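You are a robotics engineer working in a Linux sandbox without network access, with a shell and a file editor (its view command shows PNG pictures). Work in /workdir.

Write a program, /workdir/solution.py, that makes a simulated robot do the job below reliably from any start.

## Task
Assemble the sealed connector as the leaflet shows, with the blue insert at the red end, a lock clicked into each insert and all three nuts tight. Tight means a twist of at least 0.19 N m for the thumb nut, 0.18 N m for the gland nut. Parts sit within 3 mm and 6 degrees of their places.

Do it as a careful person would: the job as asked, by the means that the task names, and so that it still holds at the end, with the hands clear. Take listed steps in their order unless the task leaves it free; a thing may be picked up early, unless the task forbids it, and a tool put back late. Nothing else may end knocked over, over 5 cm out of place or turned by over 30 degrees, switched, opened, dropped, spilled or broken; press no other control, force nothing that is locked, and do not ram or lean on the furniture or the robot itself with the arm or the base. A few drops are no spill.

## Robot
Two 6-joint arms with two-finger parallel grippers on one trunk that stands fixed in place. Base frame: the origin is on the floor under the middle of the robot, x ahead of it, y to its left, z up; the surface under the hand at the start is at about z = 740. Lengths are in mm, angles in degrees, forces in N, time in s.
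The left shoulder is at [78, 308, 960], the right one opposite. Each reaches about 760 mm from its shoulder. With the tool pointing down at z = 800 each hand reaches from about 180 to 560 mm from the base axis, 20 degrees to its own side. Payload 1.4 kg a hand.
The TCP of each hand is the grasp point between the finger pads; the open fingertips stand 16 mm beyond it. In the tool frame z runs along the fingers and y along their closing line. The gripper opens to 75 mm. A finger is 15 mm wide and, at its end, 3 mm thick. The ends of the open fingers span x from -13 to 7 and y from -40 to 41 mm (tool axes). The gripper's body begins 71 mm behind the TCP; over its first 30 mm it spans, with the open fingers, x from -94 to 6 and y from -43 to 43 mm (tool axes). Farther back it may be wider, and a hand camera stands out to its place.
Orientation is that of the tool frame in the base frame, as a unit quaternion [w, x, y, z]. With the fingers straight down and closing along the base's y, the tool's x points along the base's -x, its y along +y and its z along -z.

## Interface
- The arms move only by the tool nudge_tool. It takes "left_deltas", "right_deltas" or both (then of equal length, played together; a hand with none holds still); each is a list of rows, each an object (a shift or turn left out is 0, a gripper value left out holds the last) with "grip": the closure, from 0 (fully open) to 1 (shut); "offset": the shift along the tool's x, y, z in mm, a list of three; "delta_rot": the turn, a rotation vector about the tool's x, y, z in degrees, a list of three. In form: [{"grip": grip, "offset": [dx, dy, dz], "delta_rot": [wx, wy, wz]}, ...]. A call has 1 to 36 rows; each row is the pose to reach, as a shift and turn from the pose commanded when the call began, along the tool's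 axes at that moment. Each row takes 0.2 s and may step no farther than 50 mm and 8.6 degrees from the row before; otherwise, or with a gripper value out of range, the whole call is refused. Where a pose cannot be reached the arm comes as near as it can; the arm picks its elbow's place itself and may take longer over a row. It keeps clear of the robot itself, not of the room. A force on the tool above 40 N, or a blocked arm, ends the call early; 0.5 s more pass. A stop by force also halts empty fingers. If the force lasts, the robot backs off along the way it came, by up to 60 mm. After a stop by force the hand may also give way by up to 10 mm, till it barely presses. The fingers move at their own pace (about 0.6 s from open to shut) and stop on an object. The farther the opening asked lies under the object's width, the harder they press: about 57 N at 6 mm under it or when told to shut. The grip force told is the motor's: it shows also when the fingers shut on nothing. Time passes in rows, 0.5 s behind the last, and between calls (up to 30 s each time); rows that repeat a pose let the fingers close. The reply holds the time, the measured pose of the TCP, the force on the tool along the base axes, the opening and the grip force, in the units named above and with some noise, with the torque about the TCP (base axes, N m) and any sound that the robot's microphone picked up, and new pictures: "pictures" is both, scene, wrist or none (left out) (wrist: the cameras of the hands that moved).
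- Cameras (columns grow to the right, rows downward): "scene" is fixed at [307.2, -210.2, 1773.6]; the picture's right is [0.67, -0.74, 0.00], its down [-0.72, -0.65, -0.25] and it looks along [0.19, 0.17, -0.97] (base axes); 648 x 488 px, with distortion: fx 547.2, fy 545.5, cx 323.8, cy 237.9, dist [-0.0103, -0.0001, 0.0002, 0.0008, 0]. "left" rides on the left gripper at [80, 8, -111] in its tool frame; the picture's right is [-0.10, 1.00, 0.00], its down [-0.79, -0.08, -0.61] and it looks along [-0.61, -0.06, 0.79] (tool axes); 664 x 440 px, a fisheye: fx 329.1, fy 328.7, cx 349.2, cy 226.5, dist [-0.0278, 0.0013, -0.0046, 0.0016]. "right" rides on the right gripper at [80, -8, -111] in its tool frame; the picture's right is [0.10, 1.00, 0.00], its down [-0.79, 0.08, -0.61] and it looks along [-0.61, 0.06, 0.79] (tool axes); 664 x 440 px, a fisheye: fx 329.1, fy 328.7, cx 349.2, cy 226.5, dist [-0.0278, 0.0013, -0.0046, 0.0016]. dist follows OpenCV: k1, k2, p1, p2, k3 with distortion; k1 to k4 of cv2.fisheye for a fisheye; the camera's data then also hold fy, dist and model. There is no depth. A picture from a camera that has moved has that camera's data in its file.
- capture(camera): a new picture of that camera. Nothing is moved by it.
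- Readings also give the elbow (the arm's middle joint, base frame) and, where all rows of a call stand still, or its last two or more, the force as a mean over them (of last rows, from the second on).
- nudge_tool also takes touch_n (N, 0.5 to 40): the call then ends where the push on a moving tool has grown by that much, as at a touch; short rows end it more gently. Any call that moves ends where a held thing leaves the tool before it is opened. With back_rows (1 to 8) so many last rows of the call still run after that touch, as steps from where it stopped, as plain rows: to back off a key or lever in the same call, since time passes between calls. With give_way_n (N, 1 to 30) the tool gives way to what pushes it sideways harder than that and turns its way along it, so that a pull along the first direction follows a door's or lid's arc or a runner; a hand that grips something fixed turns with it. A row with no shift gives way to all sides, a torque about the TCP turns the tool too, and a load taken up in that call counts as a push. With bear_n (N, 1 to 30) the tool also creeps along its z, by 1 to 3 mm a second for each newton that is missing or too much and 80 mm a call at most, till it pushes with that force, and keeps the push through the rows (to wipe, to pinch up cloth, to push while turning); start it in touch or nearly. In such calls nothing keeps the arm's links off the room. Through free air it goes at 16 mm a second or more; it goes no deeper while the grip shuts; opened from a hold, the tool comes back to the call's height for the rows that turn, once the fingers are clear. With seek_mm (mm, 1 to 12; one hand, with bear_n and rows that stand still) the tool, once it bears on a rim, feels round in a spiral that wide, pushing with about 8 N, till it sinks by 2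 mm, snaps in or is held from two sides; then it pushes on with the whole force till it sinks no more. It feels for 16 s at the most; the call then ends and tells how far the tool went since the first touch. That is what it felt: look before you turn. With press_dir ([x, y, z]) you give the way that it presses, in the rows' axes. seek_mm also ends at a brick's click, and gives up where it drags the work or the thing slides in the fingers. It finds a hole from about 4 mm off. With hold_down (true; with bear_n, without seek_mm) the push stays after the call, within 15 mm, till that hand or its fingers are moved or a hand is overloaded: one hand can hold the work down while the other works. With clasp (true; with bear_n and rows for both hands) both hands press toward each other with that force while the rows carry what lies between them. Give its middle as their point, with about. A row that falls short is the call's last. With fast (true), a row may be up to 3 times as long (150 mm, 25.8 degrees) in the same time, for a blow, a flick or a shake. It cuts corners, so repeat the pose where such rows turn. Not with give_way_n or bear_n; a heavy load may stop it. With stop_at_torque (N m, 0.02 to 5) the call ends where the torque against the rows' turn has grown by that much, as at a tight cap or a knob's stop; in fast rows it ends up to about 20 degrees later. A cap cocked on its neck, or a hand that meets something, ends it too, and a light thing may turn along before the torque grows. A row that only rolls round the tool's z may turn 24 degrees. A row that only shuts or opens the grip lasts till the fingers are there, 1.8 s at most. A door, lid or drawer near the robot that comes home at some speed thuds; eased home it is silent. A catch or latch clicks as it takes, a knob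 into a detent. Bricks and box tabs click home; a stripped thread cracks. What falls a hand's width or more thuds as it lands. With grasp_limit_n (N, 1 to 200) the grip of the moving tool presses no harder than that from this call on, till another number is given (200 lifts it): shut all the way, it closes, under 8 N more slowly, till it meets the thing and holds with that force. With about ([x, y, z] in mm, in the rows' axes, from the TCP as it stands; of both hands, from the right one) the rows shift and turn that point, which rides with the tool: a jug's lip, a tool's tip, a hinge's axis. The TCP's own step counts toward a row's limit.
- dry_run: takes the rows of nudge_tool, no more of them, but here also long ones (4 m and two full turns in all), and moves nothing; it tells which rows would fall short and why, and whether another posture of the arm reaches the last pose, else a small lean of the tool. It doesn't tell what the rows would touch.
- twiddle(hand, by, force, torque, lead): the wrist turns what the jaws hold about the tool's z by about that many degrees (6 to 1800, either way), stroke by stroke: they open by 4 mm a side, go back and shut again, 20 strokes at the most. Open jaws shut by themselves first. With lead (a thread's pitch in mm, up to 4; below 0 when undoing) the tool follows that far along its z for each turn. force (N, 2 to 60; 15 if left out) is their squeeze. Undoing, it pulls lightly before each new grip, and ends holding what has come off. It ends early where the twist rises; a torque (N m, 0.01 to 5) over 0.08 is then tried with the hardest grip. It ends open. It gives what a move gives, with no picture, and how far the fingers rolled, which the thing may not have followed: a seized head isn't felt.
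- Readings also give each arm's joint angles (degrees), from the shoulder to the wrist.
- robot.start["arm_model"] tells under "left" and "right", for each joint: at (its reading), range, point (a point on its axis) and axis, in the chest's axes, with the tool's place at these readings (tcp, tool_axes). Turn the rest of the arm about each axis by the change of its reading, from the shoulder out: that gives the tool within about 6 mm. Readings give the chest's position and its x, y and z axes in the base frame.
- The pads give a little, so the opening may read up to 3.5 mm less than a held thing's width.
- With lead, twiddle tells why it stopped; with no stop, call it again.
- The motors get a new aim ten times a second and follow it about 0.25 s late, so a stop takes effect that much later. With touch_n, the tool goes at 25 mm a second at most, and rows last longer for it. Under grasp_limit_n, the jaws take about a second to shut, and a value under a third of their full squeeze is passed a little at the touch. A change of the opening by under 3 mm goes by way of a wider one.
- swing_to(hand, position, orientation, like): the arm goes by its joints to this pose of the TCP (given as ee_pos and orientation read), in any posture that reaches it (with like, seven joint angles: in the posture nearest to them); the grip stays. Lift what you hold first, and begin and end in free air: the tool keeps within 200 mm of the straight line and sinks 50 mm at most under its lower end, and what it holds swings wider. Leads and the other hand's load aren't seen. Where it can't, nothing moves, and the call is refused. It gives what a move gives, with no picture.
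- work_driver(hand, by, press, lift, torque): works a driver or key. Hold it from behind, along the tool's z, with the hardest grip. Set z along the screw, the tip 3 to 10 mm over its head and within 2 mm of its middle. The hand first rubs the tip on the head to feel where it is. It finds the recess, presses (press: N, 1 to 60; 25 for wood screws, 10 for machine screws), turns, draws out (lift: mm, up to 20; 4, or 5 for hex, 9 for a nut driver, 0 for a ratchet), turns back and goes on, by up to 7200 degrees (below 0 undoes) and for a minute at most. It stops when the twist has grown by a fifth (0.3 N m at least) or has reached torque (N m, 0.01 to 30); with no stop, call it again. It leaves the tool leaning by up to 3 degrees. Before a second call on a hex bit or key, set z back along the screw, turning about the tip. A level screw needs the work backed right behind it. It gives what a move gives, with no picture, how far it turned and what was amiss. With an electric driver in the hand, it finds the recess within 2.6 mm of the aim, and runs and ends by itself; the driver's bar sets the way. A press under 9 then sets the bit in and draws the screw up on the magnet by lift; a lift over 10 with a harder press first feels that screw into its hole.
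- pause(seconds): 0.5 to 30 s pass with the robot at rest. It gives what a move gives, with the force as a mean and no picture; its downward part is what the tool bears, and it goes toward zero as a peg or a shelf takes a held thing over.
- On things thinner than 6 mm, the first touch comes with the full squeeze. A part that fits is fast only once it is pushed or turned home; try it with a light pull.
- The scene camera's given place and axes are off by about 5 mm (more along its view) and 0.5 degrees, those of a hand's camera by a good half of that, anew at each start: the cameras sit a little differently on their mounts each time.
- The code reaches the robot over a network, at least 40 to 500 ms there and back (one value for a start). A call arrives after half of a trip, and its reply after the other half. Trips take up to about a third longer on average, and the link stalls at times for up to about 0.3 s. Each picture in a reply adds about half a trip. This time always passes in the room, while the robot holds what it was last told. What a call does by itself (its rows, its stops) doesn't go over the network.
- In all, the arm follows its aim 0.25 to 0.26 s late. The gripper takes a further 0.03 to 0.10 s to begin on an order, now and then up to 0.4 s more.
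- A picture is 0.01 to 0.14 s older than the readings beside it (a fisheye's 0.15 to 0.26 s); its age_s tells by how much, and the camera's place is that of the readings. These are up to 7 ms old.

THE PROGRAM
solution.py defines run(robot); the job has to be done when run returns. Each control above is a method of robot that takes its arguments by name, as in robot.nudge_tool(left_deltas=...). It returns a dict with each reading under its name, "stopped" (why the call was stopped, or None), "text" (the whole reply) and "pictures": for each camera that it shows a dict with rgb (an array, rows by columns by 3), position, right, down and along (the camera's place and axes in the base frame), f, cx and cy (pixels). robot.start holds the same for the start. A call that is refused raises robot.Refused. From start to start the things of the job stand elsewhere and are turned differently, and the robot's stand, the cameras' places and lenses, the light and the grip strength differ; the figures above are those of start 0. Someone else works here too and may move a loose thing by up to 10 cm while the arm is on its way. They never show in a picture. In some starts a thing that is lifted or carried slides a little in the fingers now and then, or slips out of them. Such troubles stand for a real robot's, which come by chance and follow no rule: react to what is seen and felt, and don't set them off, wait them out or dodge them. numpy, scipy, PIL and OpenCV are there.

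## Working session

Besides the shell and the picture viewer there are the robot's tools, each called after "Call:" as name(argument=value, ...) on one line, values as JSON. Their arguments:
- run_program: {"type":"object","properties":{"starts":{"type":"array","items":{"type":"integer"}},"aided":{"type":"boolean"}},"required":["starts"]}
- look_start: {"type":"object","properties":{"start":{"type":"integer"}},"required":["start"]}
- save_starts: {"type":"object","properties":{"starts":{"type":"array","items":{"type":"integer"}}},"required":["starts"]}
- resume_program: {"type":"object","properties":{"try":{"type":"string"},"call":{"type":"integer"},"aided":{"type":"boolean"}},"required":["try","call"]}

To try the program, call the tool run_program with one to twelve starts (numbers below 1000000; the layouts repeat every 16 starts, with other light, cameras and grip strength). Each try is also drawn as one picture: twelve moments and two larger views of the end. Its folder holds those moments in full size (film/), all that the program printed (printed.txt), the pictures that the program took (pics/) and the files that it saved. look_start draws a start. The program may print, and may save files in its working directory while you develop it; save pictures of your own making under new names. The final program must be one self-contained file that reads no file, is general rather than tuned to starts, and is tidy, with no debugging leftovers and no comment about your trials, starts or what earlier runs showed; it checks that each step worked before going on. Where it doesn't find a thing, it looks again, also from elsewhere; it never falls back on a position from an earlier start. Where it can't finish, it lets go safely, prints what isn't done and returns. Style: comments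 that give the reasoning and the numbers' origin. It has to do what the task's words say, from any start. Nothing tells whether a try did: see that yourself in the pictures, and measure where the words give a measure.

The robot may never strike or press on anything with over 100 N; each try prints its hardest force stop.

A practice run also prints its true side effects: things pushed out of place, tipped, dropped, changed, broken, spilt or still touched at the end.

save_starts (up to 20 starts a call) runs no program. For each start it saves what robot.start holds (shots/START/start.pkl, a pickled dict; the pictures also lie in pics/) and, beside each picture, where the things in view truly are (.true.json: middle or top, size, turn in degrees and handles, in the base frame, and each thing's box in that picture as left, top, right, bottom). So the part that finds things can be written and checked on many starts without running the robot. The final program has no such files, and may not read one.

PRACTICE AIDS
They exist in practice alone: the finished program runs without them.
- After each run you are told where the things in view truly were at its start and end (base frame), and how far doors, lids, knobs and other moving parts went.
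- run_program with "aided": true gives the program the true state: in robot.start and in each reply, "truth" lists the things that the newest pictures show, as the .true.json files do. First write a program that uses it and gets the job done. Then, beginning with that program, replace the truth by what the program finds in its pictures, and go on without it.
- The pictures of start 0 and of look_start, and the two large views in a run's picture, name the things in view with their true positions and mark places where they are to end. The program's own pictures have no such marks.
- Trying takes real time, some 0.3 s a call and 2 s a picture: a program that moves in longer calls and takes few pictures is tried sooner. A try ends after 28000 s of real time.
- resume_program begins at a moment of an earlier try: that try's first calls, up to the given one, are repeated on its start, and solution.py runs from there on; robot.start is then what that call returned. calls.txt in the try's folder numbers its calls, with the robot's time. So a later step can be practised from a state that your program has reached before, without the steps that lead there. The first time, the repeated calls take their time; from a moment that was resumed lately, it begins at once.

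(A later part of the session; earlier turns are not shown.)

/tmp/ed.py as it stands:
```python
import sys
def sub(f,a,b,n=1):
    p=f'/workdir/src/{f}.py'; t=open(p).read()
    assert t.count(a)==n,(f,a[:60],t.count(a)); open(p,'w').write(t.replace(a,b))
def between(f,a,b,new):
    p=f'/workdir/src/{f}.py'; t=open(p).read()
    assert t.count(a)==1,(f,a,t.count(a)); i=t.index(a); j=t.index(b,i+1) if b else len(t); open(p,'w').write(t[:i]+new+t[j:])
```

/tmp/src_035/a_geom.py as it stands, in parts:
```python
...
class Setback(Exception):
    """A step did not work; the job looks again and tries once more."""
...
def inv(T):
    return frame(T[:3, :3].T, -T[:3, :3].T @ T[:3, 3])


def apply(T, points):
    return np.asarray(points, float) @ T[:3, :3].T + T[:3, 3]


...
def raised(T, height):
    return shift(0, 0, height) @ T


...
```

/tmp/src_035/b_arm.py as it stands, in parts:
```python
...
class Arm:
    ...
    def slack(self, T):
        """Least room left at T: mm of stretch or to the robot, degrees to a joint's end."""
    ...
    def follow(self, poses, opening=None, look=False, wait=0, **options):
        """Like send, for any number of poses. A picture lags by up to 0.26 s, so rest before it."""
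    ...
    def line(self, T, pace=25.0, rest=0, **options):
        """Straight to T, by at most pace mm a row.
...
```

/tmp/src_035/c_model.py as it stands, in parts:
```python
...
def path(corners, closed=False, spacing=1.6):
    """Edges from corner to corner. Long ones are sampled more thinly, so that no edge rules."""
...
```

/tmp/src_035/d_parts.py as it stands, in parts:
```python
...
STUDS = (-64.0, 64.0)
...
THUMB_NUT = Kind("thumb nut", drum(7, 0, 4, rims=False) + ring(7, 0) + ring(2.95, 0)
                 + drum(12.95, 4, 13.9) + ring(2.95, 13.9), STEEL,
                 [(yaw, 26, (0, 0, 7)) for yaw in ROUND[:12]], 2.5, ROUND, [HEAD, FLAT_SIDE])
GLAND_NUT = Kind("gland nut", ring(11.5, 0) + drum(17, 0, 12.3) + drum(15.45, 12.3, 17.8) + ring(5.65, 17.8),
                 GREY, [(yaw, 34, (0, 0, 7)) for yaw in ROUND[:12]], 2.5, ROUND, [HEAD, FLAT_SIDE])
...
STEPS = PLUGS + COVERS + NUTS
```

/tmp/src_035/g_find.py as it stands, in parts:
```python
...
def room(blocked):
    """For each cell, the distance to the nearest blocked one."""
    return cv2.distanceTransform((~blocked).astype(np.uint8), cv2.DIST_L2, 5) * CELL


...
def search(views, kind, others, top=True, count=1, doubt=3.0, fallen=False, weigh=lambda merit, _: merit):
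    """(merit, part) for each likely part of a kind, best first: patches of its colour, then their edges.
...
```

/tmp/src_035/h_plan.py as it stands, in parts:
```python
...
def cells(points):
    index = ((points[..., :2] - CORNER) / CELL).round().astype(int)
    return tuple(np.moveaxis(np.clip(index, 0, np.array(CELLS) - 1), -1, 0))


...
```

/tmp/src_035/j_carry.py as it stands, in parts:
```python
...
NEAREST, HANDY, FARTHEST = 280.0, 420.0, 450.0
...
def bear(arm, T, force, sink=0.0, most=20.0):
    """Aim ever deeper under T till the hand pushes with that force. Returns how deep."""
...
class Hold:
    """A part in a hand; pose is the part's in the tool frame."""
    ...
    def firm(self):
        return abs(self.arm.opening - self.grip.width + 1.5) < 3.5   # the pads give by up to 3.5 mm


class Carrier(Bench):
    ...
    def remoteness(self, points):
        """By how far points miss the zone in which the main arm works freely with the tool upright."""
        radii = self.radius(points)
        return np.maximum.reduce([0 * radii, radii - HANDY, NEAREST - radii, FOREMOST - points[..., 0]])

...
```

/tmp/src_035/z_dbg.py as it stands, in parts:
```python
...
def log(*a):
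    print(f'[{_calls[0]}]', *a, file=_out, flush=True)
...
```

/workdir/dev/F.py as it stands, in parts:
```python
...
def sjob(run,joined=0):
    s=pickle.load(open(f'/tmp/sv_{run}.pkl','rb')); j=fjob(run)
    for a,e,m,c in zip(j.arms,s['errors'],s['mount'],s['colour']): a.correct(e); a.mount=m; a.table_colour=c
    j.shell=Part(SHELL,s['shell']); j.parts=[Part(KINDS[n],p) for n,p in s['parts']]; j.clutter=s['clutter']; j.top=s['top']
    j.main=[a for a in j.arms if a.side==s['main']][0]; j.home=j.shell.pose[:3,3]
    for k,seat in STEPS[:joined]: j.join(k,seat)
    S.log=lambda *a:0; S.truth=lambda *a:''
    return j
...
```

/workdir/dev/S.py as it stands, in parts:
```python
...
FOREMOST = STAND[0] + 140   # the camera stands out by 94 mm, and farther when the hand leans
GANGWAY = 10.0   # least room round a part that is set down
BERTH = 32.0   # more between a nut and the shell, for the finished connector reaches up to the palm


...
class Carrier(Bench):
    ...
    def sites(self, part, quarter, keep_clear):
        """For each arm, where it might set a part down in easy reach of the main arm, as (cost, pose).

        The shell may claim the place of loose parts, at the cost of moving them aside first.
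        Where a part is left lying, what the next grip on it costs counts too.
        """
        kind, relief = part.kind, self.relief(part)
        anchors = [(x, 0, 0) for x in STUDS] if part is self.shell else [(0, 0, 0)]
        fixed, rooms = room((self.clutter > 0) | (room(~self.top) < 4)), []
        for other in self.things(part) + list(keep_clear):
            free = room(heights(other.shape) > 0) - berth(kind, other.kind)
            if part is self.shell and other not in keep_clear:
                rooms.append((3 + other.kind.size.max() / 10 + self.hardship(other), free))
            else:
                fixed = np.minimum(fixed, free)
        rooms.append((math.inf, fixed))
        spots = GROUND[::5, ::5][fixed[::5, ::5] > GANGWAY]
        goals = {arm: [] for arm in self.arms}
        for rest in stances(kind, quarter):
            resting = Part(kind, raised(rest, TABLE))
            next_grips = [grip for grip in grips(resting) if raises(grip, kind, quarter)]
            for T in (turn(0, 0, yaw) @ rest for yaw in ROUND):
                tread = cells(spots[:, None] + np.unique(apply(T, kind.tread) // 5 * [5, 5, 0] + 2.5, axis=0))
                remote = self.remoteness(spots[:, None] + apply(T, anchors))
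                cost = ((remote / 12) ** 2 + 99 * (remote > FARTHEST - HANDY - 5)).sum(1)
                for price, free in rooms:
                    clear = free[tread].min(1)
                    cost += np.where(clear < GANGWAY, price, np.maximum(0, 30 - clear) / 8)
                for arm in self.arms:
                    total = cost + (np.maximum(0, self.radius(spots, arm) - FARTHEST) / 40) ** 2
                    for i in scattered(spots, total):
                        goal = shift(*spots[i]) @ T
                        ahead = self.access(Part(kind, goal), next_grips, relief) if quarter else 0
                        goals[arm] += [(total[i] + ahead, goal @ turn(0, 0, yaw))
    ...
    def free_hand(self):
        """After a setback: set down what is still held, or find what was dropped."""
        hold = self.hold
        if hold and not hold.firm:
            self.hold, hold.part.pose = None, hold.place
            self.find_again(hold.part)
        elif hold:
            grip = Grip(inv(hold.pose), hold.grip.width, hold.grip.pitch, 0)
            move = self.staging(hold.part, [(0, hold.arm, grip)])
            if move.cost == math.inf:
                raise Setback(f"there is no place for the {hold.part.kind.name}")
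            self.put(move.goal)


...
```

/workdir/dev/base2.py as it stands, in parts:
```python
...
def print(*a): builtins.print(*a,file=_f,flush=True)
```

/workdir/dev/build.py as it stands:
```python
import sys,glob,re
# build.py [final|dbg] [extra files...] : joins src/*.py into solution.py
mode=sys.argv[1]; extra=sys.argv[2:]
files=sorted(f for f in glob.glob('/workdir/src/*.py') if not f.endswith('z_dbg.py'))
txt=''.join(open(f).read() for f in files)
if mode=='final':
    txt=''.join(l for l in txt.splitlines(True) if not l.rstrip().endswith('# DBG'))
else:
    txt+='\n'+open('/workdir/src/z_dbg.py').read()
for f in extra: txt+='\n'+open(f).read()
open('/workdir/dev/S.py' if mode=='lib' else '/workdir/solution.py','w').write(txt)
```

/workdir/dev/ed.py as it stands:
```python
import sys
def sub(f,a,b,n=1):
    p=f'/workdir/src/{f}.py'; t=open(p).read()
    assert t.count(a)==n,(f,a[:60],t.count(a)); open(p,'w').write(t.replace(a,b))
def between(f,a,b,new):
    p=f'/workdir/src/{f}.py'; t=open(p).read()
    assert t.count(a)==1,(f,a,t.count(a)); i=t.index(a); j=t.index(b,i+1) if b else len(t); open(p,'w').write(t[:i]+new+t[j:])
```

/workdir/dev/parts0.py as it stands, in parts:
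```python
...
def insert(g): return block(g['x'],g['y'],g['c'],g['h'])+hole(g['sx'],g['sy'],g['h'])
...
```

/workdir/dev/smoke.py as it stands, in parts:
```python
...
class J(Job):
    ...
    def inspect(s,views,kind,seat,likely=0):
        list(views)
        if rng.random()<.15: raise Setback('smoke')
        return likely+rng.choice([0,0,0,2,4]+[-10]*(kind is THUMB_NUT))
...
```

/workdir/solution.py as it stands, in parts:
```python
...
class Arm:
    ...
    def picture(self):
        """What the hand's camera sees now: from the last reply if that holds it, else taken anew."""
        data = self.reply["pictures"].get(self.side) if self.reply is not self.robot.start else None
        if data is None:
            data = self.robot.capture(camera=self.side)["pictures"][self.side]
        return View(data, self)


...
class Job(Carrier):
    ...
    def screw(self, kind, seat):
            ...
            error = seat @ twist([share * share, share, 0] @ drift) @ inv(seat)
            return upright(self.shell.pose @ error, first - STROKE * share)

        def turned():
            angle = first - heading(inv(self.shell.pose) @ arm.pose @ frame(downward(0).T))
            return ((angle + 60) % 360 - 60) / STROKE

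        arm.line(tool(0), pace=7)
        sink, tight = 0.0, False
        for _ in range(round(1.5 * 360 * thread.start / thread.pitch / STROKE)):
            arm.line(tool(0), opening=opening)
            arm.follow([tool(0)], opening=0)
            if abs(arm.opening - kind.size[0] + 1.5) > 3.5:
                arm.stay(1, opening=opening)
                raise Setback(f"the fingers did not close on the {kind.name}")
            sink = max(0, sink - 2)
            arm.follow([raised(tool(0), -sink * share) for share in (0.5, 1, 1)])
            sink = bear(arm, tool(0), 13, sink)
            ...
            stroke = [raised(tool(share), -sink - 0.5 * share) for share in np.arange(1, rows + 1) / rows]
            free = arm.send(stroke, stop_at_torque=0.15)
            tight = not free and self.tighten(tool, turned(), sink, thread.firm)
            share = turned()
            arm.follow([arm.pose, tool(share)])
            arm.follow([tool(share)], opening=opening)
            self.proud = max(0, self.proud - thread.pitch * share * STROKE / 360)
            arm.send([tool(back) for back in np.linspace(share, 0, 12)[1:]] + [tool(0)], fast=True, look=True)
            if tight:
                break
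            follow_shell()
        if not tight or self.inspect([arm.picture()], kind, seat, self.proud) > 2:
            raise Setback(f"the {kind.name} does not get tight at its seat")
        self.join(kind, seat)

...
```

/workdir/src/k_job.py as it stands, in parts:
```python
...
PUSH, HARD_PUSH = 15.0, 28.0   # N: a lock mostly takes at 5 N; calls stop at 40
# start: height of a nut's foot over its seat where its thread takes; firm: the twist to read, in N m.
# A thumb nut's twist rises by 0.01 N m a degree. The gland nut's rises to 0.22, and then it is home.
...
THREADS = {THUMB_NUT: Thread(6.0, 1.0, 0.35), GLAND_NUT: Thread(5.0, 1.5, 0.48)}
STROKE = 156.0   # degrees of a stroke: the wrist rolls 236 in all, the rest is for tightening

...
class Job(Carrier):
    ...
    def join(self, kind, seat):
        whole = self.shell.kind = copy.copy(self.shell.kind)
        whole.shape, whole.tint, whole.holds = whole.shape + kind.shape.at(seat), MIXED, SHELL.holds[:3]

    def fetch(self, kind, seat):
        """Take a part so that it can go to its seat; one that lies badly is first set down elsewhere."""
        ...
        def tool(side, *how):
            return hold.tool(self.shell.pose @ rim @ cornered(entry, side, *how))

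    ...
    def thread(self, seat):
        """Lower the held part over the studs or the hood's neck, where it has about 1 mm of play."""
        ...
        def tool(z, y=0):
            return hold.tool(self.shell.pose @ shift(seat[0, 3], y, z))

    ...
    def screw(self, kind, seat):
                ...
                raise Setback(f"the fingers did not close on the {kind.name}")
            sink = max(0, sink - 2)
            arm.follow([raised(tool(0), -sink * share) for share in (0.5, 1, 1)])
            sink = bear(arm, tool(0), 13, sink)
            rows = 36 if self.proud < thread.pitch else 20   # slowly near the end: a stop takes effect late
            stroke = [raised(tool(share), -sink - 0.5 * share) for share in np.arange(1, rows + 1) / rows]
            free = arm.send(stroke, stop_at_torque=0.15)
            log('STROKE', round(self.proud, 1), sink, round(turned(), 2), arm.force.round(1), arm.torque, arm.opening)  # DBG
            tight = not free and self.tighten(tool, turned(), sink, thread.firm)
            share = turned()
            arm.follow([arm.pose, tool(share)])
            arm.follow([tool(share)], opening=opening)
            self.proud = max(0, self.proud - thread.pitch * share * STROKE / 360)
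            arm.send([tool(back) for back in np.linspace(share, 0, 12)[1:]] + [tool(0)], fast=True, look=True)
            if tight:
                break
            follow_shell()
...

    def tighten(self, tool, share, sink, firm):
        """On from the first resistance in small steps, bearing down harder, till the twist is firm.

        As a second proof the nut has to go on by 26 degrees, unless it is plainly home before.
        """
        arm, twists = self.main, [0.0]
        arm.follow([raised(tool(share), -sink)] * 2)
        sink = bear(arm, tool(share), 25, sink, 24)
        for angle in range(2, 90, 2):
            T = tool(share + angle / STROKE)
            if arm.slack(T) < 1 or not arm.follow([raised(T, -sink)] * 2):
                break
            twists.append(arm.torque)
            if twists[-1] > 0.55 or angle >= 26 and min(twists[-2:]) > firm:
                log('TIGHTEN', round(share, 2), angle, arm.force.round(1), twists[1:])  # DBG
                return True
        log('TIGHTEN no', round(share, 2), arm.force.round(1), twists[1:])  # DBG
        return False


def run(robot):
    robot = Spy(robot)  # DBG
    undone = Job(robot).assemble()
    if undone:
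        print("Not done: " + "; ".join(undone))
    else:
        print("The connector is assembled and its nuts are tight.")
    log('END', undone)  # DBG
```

View /tmp/a.png

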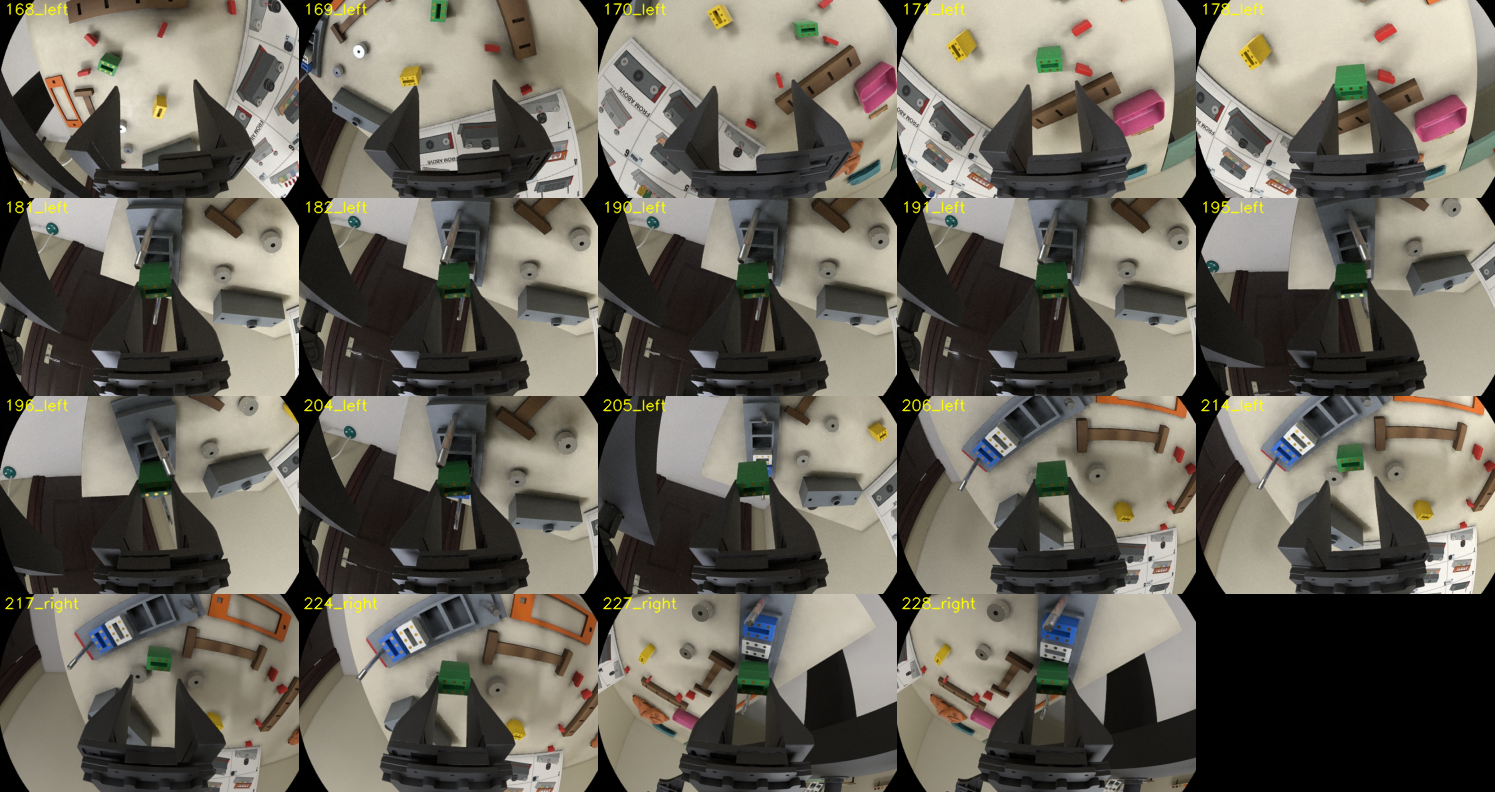

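```bash
cd /workdir/dev; export OMP_NUM_THREADS=1; cat > /tmp/e4.py <<'EOF'
import sys; sys.path.insert(0,'/workdir/dev')
from ed import *
between('k_job',"# start: height of a nut's foot",'STROKE = 156','''# start: height of a nut's foot over its seat where its thread takes; firm: the twist to read, in N m;
# beyond: degrees to go on from there. A thumb nut's twist rises by 0.01 N m a degree, the gland nut's
# by 0.006. The wrist's friction adds about 0.05 to the reading, hence the margins over 0.19 and 0.18.
Thread = collections.namedtuple("Thread", "start pitch firm beyond")
THREADS = {THUMB_NUT: Thread(6.0, 1.0, 0.28, 8), GLAND_NUT: Thread(5.0, 1.5, 0.27, 20)}
HOME = 0.55   # N m: only a nut that has come to its end resists so
''')
between('k_job','    def tighten(self','def run(robot)','''    def tighten(self, tool, share, sink, thread):
        """On from the first resistance in small steps, bearing down harder, till the twist is firm.

        Much beyond that the pads would ride over the knurl, or the whole connector would swing round.
        """
        arm, twists, end = self.main, [0.0, 0.0], math.inf
        arm.follow([raised(tool(share), -sink)] * 2)
        sink = bear(arm, tool(share), 25, sink, 24)
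        for angle in itertools.count(2, 2):
            T = tool(share + angle / STROKE)
            if arm.slack(T) < 1 or not arm.follow([raised(T, -sink)] * 2):
                return False
            twists.append(arm.torque)
            if np.mean(twists[-3:]) > thread.firm:   # a single reading scatters by 0.035
                end = min(end, angle + thread.beyond)
            if twists[-1] > HOME or angle >= end:
                log('TIGHTEN', round(share, 2), angle, arm.force.round(1), twists[2:])  # DBG
                return True
            if angle >= 40 and end == math.inf:   # the twist takes some 25 degrees to rise
                log('TIGHTEN no', round(share, 2), arm.force.round(1), twists[2:])  # DBG
                return False


''')
sub('k_job','sink, thread.firm)','sink, thread)')
sub('j_carry','''        if hold and not hold.firm:
            self.hold, hold.part.pose = None, hold.place
''','''        if hold and not hold.firm:
            self.hold, hold.part.pose = None, hold.place
            hold.arm.line(raised(hold.arm.pose, 15), pace=5, opening=hold.grip.opening)   # it may still cling
''')
sub('j_carry','''        fixed, rooms = room((self.clutter > 0) | (room(~self.top) < 4)), []
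''','''        brink = room(~self.top)
        fixed, rooms = room((self.clutter > 0) | (brink < 4)), []
''')
sub('j_carry','''                remote = self.remoteness(spots[:, None] + apply(T, anchors))
                cost = ((remote / 12) ** 2 + 99 * (remote > FARTHEST - HANDY - 5)).sum(1)
''','''                points = spots[:, None] + apply(T, anchors)
                remote, exposed = self.remoteness(points), np.maximum(0, INLAND - brink[cells(points)])
                cost = ((remote / 12) ** 2 + 99 * (remote > FARTHEST - HANDY - 5) + (exposed / 20) ** 2).sum(1)
''')
sub('j_carry','''GANGWAY = 10.0   # least room round a part that is set down
''','''GANGWAY = 10.0   # least room round a part that is set down
INLAND = 75.0   # from the table's edge: so the connector stays on it even if it swings about a stud
''')
EOF
python /tmp/e4.py; python build.py lib; cat p1.py | head -40; grep -n "def cells" -A5 ../src/*.py; (python F.py 036_start65 036_start72| grep -v FOUND | tail -3) & (python F.py 036_start76 036_start70 | grep -v FOUND | tail -3); wait
```

```text
# offline planning rehearsal on the true layouts
from d4 import *
import json
def layout(n):
    T={}
    for f in glob.glob(f'/workdir/shots/{n}/**/*.true.json',recursive=True):
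        d=json.load(open(f)); d=d if isinstance(d,list) else d.get('things',d)
        for t in d: T[t['name'],tuple(t['centre'])]=t
    return list(T.values())
class Dry(Job):
    def pick(s,part,move):
        if move.cost==math.inf: raise Setback('inf '+part.kind.name)
        s.hold=Hold(move.arm,part,move.grip,inv(move.grip.pose)); s.out.append(f'{part.kind.name[:3]}:{move.arm.side[0]}{move.grip.pitch}w{move.grip.width:.0f}c{move.cost:.0f}'); return True
    def put(s,goal): s.hold.part.pose=goal; s.hold=None; s.out[-1]+=f'>({goal[0,3]:.0f},{goal[1,3]:.0f})'
S.log=lambda *a:None
for n in map(int,sys.argv[1:]):
    j=Dry(Fake(pickle.load(open(f'/workdir/shots/{n}/start.pkl','rb')))); j.out=[]; t0=time.time()
    for t in layout(n):
        k=NAMES.get(t['name']); P=tpose(t)
        if k is None: j.clutter=np.maximum(j.clutter,heights(block(t['size'][0]/2+2,t['size'][1]/2+2,0,t['size'][2]+4).at(P)))
        elif k is SHELL: j.shell=Part(k,P)
        else: j.parts.append(Part(k,P@k.rests[1] if t['tilt']>45 else raised(P,t['centre'][2]-742.3-P[2,3]+740) if k is GASKET else P))
    j.top=(GROUND[...,0]>min(245,together(j.things()).corners[:,0].min()-3))&(GROUND[...,1]>min(-280,together(j.things()).corners[:,1].min()-3)); j.main=j.arms[1]
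    try:
        for k,seat in STEPS:
            j.fetch(k,seat); j.parts.remove(j.hold.part); j.hold=None; j.join(k,seat)
    except Setback as e: j.out.append(f'FAIL {e}')
    print(n,' '.join(o for o in j.out if '>' in o or 'FAIL' in o or not re.search(r':r-?[05]w\d+c[0-4]$',o)),round(time.time()-t0),flush=True) if (re:=__import__('re')) else 0
../src/h_plan.py:19:def cells(points):
../src/h_plan.py-20-    index = ((points[..., :2] - CORNER) / CELL).round().astype(int)
../src/h_plan.py-21-    return tuple(np.moveaxis(np.clip(index, 0, np.array(CELLS) - 1), -1, 0))
../src/h_plan.py-22-
../src/h_plan.py-23-
../src/h_plan.py-24-def heights(shape):
MOUNT 0.98 [ 1.8 -0.5  0.1  0.3 -0.1  0.2]
MOUNT 0.96 [-4.   3.6 -0.8 -0.1 -0.  -0.4]
036_start70 right [2, 4, 5, 7, 8, 10, 14, 15, 17, 18, 20, 21, 23, 25, 26, 28, 34, 35, 37, 38]
MOUNT 0.96 [ 1.5 -1.5 -3.6  0.3  0.1  0.5]
MOUNT 0.97 [-0.3 -3.2 -0.3  0.1  0.1 -0. ]
036_start72 right [2, 4, 5, 7, 8, 9, 14, 15, 17, 18, 20, 21, 22, 24, 25, 27, 33, 34, 36, 37]
```

```bash
cd /workdir/dev; export OMP_NUM_THREADS=1; cat > q11.py <<'EOF'
from F import *
import re,time
A=sys.argv[1:]
def dry(j):
    j.out=[]
    def pick(part,move):
        if move.cost==math.inf: raise Setback('inf '+part.kind.name)
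        j.hold=Hold(move.arm,part,move.grip,inv(move.grip.pose)); j.out.append(f'{part.kind.name[:3]}:{move.arm.side[0]}{move.grip.pitch}c{move.cost:.0f}'); return True
    def put(goal):
        p=j.hold.part; p.pose=goal; j.hold=None; an=[(x,0,0) for x in STUDS] if p is j.shell else [(0,0,0)]
        j.out[-1]+=f'>({goal[0,3]:.0f},{goal[1,3]:.0f}|{room(~j.top)[cells(apply(goal,an))].min():.0f})'
    j.pick,j.put=pick,put
S.INLAND=float(A[0])
for run in A[1:]:
    j=sjob(run); dry(j); t0=time.time()
    try:
        for k,seat in STEPS:
            j.fetch(k,seat); j.parts.remove(j.hold.part); j.hold=None; j.join(k,seat)
    except Setback as e: j.out.append(f'FAIL {e}')
    print(A[0],run[-2:],' '.join(o for o in j.out if '>' in o or 'FAIL' in o or not re.search(r':r-?[05]c[0-4]$',o)),round(time.time()-t0),flush=True)
EOF
R="036_start65 036_start72 036_start76 036_start70 034_start49 034_start52 034_start56"; (timeout 400 python q11.py 0 $R > /tmp/o0) & (timeout 400 python q11.py 75 $R > /tmp/o1); wait; paste -d'\n' /tmp/o0 /tmp/o1
```

```text
0 65 gla:r5c3>(300,-60|58) thu:r5c2>(390,-60|148) she:r25c5>(370,-160|64) blu:l25c5>(300,10|58) whi:r15c6 gre:l5c3>(300,10|58) yel:l5c2>(300,10|58) loc:l15c2>(300,10|58) loc:r10c1 loc:l5c2>(300,10|58) loc:l30c5>(350,-80|108) loc:l10c2>(300,10|58) loc:r10c2 hoo:r10c2 thu:r10c1 thu:r10c1 25
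75 65 gla:r5c3>(320,-70|78) thu:r5c2>(390,-60|148) she:r25c7>(370,-160|64) blu:l25c5>(310,10|68) whi:r15c6 gre:l5c3>(310,10|68) yel:l5c3>(310,20|68) loc:l15c3>(300,10|58) loc:r10c1 loc:l5c2>(310,10|68) loc:l30c5>(310,10|68) loc:l5c2>(310,10|68) hoo:r10c2 thu:r10c1 thu:r10c1 gla:r10c1 24
0 72 gla:r10c111>(280,-190|38) thu:r5c4>(390,-50|148) she:r25c9>(350,-130|52) blu:l10c6 whi:r15c4 gre:l15c11 yel:r15c9 loc:l10c6 loc:l15c8 loc:l5c5>(360,-70|118) loc:l25c5>(350,-60|108) loc:r10c1 gas:r5c31 hoo:r10c2 thu:r10c1 thu:r10c1 gla:r15c3 22
75 72 gla:r10c114>(280,-190|38) thu:r0c6>(450,-100|128) she:r25c10>(350,-130|52) blu:l10c6 whi:r15c4 gre:l15c11 yel:r15c9 loc:l10c6 loc:l15c8 loc:l15c4>(390,-70|148) loc:l25c4>(400,-60|158) gas:r5c31 hoo:r10c2 thu:r10c1 thu:r10c1 gla:r15c3 21
0 76 thu:r5c2>(330,-220|84) she:r30c7>(440,-210|54) blu:l30c5>(300,-80|54) whi:r10c2 gre:r15c4 yel:l10c2>(310,40|64) yel:r10c2 loc:r10c2 loc:l15c2>(310,40|64) loc:r10c2 loc:l10c1>(310,40|64) loc:l35c4>(310,40|64) loc:r10c2 gas:r5c5 hoo:r15c2 thu:r10c2 gla:r10c2 17
75 76 thu:r5c2>(330,-220|84) she:r30c8>(440,-200|64) blu:l30c5>(310,40|64) whi:r10c2 gre:r15c4 yel:l10c2>(310,40|64) yel:r10c2 loc:r10c2 loc:l15c2>(310,40|64) loc:r10c2 loc:l10c2>(310,40|64) loc:r10c2 loc:l35c5>(310,40|64) loc:r10c2 gas:r45c14>(410,-30|164) hoo:r15c2 thu:r10c2 gla:r10c2 17
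0 70 thu:r5c2>(300,-60|48) she:r25c9>(440,-220|48) blu:l20c3>(300,20|48) blu:r10c2 whi:r10c2 gre:l25c4>(300,20|48) loc:l10c2>(310,40|58) loc:l35c9>(320,30|68) loc:r10c2 loc:l10c1>(310,30|58) loc:r10c2 hoo:r15c2 thu:r15c2 16
75 70 thu:r5c2>(330,-200|78) she:r25c11>(430,-210|58) blu:l20c4>(310,-60|58) whi:r10c2 gre:l25c5>(320,30|68) loc:l10c2>(320,30|68) loc:l35c9>(320,30|68) loc:r10c2 loc:l10c1>(320,30|68) hoo:r15c2 thu:r10c2 thu:r10c1 16
0 49 gla:r5c3>(300,-60|56) thu:r10c2>(400,-60|156) she:r25c5>(370,-160|62) blu:l25c4>(350,-80|106) whi:r15c6 gre:l5c3>(300,10|56) yel:l5c3>(300,10|56) loc:l5c2>(300,10|56) loc:r10c2 loc:l5c2>(300,10|56) loc:r10c2 loc:l30c4>(350,-80|106) loc:l10c2>(300,10|56) loc:r10c2 gas:r5c7 hoo:r10c2 thu:r10c1 thu:r10c1 24
75 49 gla:r0c3>(340,-70|96) thu:r5c2>(400,-60|156) she:r25c7>(370,-160|62) blu:l25c5>(310,10|66) whi:r15c6 gre:l5c3>(310,10|66) yel:l5c3>(310,10|66) loc:l5c3>(310,10|66) loc:l5c2>(310,10|66) loc:l30c5>(310,10|66) loc:l5c3>(310,10|66) gas:r5c7 hoo:r10c2 thu:r10c1 thu:r10c1 gla:r10c1 24
0 52 gla:r5c2>(440,-230|46) she:r5c13>(290,0|42) blu:l15c9 whi:l10c6 gre:l25c5>(300,-130|52) yel:l10c6 loc:l10c6 loc:l25c5>(300,-130|52) loc:r40c10>(480,-170|106) loc:l42c39>(390,-20|142) loc:r10c2 gas:r10c2 hoo:r20c2 thu:r10c1 thu:r10c2 gla:r10c1 20
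75 52 gla:r0c4>(430,-210|66) she:r5c19>(290,0|42) blu:l15c9 whi:l10c6 gre:l25c6>(310,-120|62) yel:l10c6 loc:l10c6 loc:l25c5>(310,-130|62) loc:r40c10>(480,-170|106) loc:l42c39>(390,-20|142) loc:r10c2 gas:r10c2 hoo:r20c2 thu:r10c1 thu:r10c2 gla:r10c1 20
0 56 gla:r5c111>(280,-190|38) thu:r10c5>(480,-200|28) she:r25c8>(340,-120|52) blu:l10c6 whi:r15c4 gre:l15c8 yel:r15c8 loc:r15c6 loc:l10c7 loc:l15c9 loc:l25c4>(390,-60|148) gas:r5c31 hoo:r10c2 thu:r10c1 thu:r10c1 gla:r5c8 19
75 56 gla:r5c110>(290,-190|38) thu:r5c6>(450,-100|128) she:r25c11>(350,-130|52) blu:l10c6 whi:r15c4 gre:l15c11 yel:r15c8 loc:r15c6 loc:l15c9 loc:l0c3>(390,-60|148) loc:l25c4>(390,-60|148) gas:r5c31 hoo:r10c2 thu:r10c1 thu:r10c1 gla:r15c3 20
```

```bash
cd /workdir/dev; export OMP_NUM_THREADS=1; cat > /tmp/e5.py <<'EOF'
import sys; sys.path.insert(0,'/workdir/dev')
from ed import *
sub('j_carry','''        brink = room(~self.top)
        fixed, rooms = room((self.clutter > 0) | (brink < 4)), []
''','''        fixed, rooms = room((self.clutter > 0) | (room(~self.top) < 4)), []
''')
sub('j_carry','''                points = spots[:, None] + apply(T, anchors)
                remote, exposed = self.remoteness(points), np.maximum(0, INLAND - brink[cells(points)])
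                cost = ((remote / 12) ** 2 + 99 * (remote > FARTHEST - HANDY - 5) + (exposed / 20) ** 2).sum(1)
''','''                remote = self.remoteness(spots[:, None] + apply(T, anchors))
                cost = ((remote / 12) ** 2 + 99 * (remote > FARTHEST - HANDY - 5)).sum(1)
''')
sub('j_carry','''INLAND = 75.0   # from the table's edge: so the connector stays on it even if it swings about a stud
''','')
EOF
python /tmp/e5.py; python build.py lib; (timeout 300 python smoke.py 1 3 | tail -4) & (timeout 300 python smoke.py 2 8 | tail -4); wait; python build.py final; cd ..; awk 'length>110{print FILENAME": "FNR": "length}' solution.py; diff /tmp/solution_035.py solution.py; sed -n 1,30p solution.py; grep -n "^HOME\|HOME" solution.py
```

```text
tighten the thumb nut: smoke
tighten the gland nut: the gland nut does not get tight at its seat
tighten the gland nut: smoke
[] 850
tighten the thumb nut: the thumb nut does not get tight at its seat
tighten the thumb nut: the thumb nut does not get tight at its seat
fit the gland nut: the gland nut stands 9 mm too high
[] 647
1687a1688
>             hold.arm.line(raised(hold.arm.pose, 15), pace=5, opening=hold.grip.opening)   # it may still cling
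1709,1713c1710,1715
< # start: height of a nut's foot over its seat where its thread takes; firm: the twist to read, in N m.
< # A thumb nut's twist rises by 0.01 N m a degree. The gland nut's rises to 0.22, and then it is home.
< # The readings err by up to 0.15 N m, hence the margins over the 0.19 and 0.18 that are asked for.
< Thread = collections.namedtuple("Thread", "start pitch firm")
< THREADS = {THUMB_NUT: Thread(6.0, 1.0, 0.35), GLAND_NUT: Thread(5.0, 1.5, 0.48)}
---
> # start: height of a nut's foot over its seat where its thread takes; firm: the twist to read, in N m;
> # beyond: degrees to go on from there. A thumb nut's twist rises by 0.01 N m a degree, the gland nut's
> # by 0.006. The wrist's friction adds about 0.05 to the reading, hence the margins over 0.19 and 0.18.
> Thread = collections.namedtuple("Thread", "start pitch firm beyond")
> THREADS = {THUMB_NUT: Thread(6.0, 1.0, 0.28, 8), GLAND_NUT: Thread(5.0, 1.5, 0.27, 20)}
> HOME = 0.55   # N m: only a nut that has come to its end resists so
2069c2071
<             tight = not free and self.tighten(tool, turned(), sink, thread.firm)
---
>             tight = not free and self.tighten(tool, turned(), sink, thread)
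2082c2084
<     def tighten(self, tool, share, sink, firm):
---
>     def tighten(self, tool, share, sink, thread):
2085c2087
<         As a second proof the nut has to go on by 26 degrees, unless it is plainly home before.
---
>         Much beyond that the pads would ride over the knurl, or the whole connector would swing round.
2087c2089
<         arm, twists = self.main, [0.0]
---
>         arm, twists, end = self.main, [0.0, 0.0], math.inf
2090c2092
<         for angle in range(2, 90, 2):
---
>         for angle in itertools.count(2, 2):
2093c2095
<                 break
---
>                 return False
2095c2097,2099
<             if twists[-1] > 0.55 or angle >= 26 and min(twists[-2:]) > firm:
---
>             if np.mean(twists[-3:]) > thread.firm:   # a single reading scatters by 0.035
>                 end = min(end, angle + thread.beyond)
>             if twists[-1] > HOME or angle >= end:
2097c2101,2102
<         return False
---
>             if angle >= 40 and end == math.inf:   # the twist takes some 25 degrees to rise
>                 return False
"""Assembles the sealed connector.

Each hand's camera surveys the table. The parts are found by colour and then by the edges of their
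shapes, and the same pictures calibrate the arms. One part after the other is then picked up,
measured in the fingers against the shell, fitted and checked; the nuts are turned down stroke by
stroke till the twist is firm. After a setback the robot looks again and repeats the step.
"""
import collections
import contextlib
import copy
import functools
import itertools
import math

import cv2
import numpy as np
from scipy.optimize import least_squares
from scipy.spatial import ConvexHull

TABLE = 740.0   # height of the work surface in the base frame, from the task


class Setback(Exception):
    """A step did not work; the job looks again and tries once more."""


# ---------------------------------------------------------------- geometry
# Poses are 4 x 4 matrices; lengths are in mm and angles in degrees.

def rot(*vector):
1715:HOME = 0.55   # N m: only a nut that has come to its end resists so
2099:            if twists[-1] > HOME or angle >= end:
```

```bash
cd /workdir/dev; export OMP_NUM_THREADS=1; cat > /tmp/e6.py <<'EOF'
import sys; sys.path.insert(0,'/workdir/dev')
from ed import *
between('k_job','    def tighten(self','def run(robot)','''    def tighten(self, tool, share, sink, thread):
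        """On from the first resistance in small steps, bearing down harder. Returns the twist, if firm.

        Much beyond that the pads would ride over the knurl, or the whole connector would swing round.
        """
        arm, twists, peak, end = self.main, [0.0, 0.0], 0.0, math.inf
        arm.follow([raised(tool(share), -sink)] * 2)
        sink = bear(arm, tool(share), 25, sink, 24)
        for angle in itertools.count(2, 2):
            T = tool(share + angle / STROKE)
            if arm.slack(T) < 1 or not arm.follow([raised(T, -sink)] * 2):
                return None
            twists.append(arm.torque)
            peak = max(peak, np.mean(twists[-3:]))   # a single reading scatters by 0.035
            if peak > thread.firm:
                end = min(end, angle + thread.beyond)
            if arm.torque > HOME or angle >= end:
                log('TIGHTEN', round(share, 2), angle, arm.force.round(1), twists[2:])  # DBG
                return arm.torque if arm.torque > HOME else peak
            if angle >= 40 and peak <= thread.firm:   # the twist takes some 25 degrees to rise
                log('TIGHTEN no', round(share, 2), arm.force.round(1), twists[2:])  # DBG
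                return None


''')
sub('k_job','''        sink, tight = 0.0, False
''','''        sink, torque = 0.0, None
''')
sub('k_job','''            tight = not free and self.tighten(tool, turned(), sink, thread)
''','''            torque = None if free else self.tighten(tool, turned(), sink, thread)
''')
sub('k_job','''            if tight:
                break
''','''            if torque:
                break
''')
sub('k_job','''        if not tight or self.inspect([arm.picture()], kind, seat, self.proud) > 2:
            raise Setback(f"the {kind.name} does not get tight at its seat")
''','''        if not torque or self.inspect([arm.picture()], kind, seat, self.proud) > 2:
            raise Setback(f"the {kind.name} does not get tight at its seat")
        print(f"The {kind.name} is tight: the wrist read {torque:.2f} N m.")
''')
EOF
python /tmp/e6.py; python build.py lib; (timeout 300 python smoke.py 1 3 | tail -4) & (timeout 300 python smoke.py 2 8 | tail -4); wait; python build.py final; cd ..; awk 'length>110{print FILENAME": "FNR": "length}' solution.py; grep -c DBG solution.py; tail -62 solution.py; cp solution.py /tmp/solution_037.py; rm -rf /tmp/src_037; cp -r src /tmp/src_037
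```

```text
tighten the gland nut: the gland nut does not get tight at its seat
tighten the gland nut: smoke
The gland nut is tight: the wrist read 0.60 N m.
[] 850
The thumb nut is tight: the wrist read 0.60 N m.
fit the gland nut: the gland nut stands 9 mm too high
The gland nut is tight: the wrist read 0.60 N m.
[] 647
0
            return upright(self.shell.pose @ error, first - STROKE * share)

        def turned():
            angle = first - heading(inv(self.shell.pose) @ arm.pose @ frame(downward(0).T))
            return ((angle + 60) % 360 - 60) / STROKE

        arm.line(tool(0), pace=7)
        sink, torque = 0.0, None
        for _ in range(round(1.5 * 360 * thread.start / thread.pitch / STROKE)):
            arm.line(tool(0), opening=opening)
            arm.follow([tool(0)], opening=0)
            if abs(arm.opening - kind.size[0] + 1.5) > 3.5:
                arm.stay(1, opening=opening)
                raise Setback(f"the fingers did not close on the {kind.name}")
            sink = max(0, sink - 2)
            arm.follow([raised(tool(0), -sink * share) for share in (0.5, 1, 1)])
            sink = bear(arm, tool(0), 13, sink)
            rows = 36 if self.proud < thread.pitch else 20   # slowly near the end: a stop takes effect late
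            stroke = [raised(tool(share), -sink - 0.5 * share) for share in np.arange(1, rows + 1) / rows]
            free = arm.send(stroke, stop_at_torque=0.15)
            torque = None if free else self.tighten(tool, turned(), sink, thread)
            share = turned()
            arm.follow([arm.pose, tool(share)])
            arm.follow([tool(share)], opening=opening)
            self.proud = max(0, self.proud - thread.pitch * share * STROKE / 360)
            arm.send([tool(back) for back in np.linspace(share, 0, 12)[1:]] + [tool(0)], fast=True, look=True)
            if torque:
                break
            follow_shell()
        if not torque or self.inspect([arm.picture()], kind, seat, self.proud) > 2:
            raise Setback(f"the {kind.name} does not get tight at its seat")
        print(f"The {kind.name} is tight: the wrist read {torque:.2f} N m.")
        self.join(kind, seat)

    def tighten(self, tool, share, sink, thread):
        """On from the first resistance in small steps, bearing down harder. Returns the twist, if firm.

        Much beyond that the pads would ride over the knurl, or the whole connector would swing round.
        """
        arm, twists, peak, end = self.main, [0.0, 0.0], 0.0, math.inf
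        arm.follow([raised(tool(share), -sink)] * 2)
        sink = bear(arm, tool(share), 25, sink, 24)
        for angle in itertools.count(2, 2):
            T = tool(share + angle / STROKE)
            if arm.slack(T) < 1 or not arm.follow([raised(T, -sink)] * 2):
                return None
            twists.append(arm.torque)
            peak = max(peak, np.mean(twists[-3:]))   # a single reading scatters by 0.035
            if peak > thread.firm:
                end = min(end, angle + thread.beyond)
            if arm.torque > HOME or angle >= end:
                return arm.torque if arm.torque > HOME else peak
            if angle >= 40 and peak <= thread.firm:   # the twist takes some 25 degrees to rise
                return None


def run(robot):
    undone = Job(robot).assemble()
    if undone:
        print("Not done: " + "; ".join(undone))
    else:
        print("The connector is assembled and its nuts are tight.")
```

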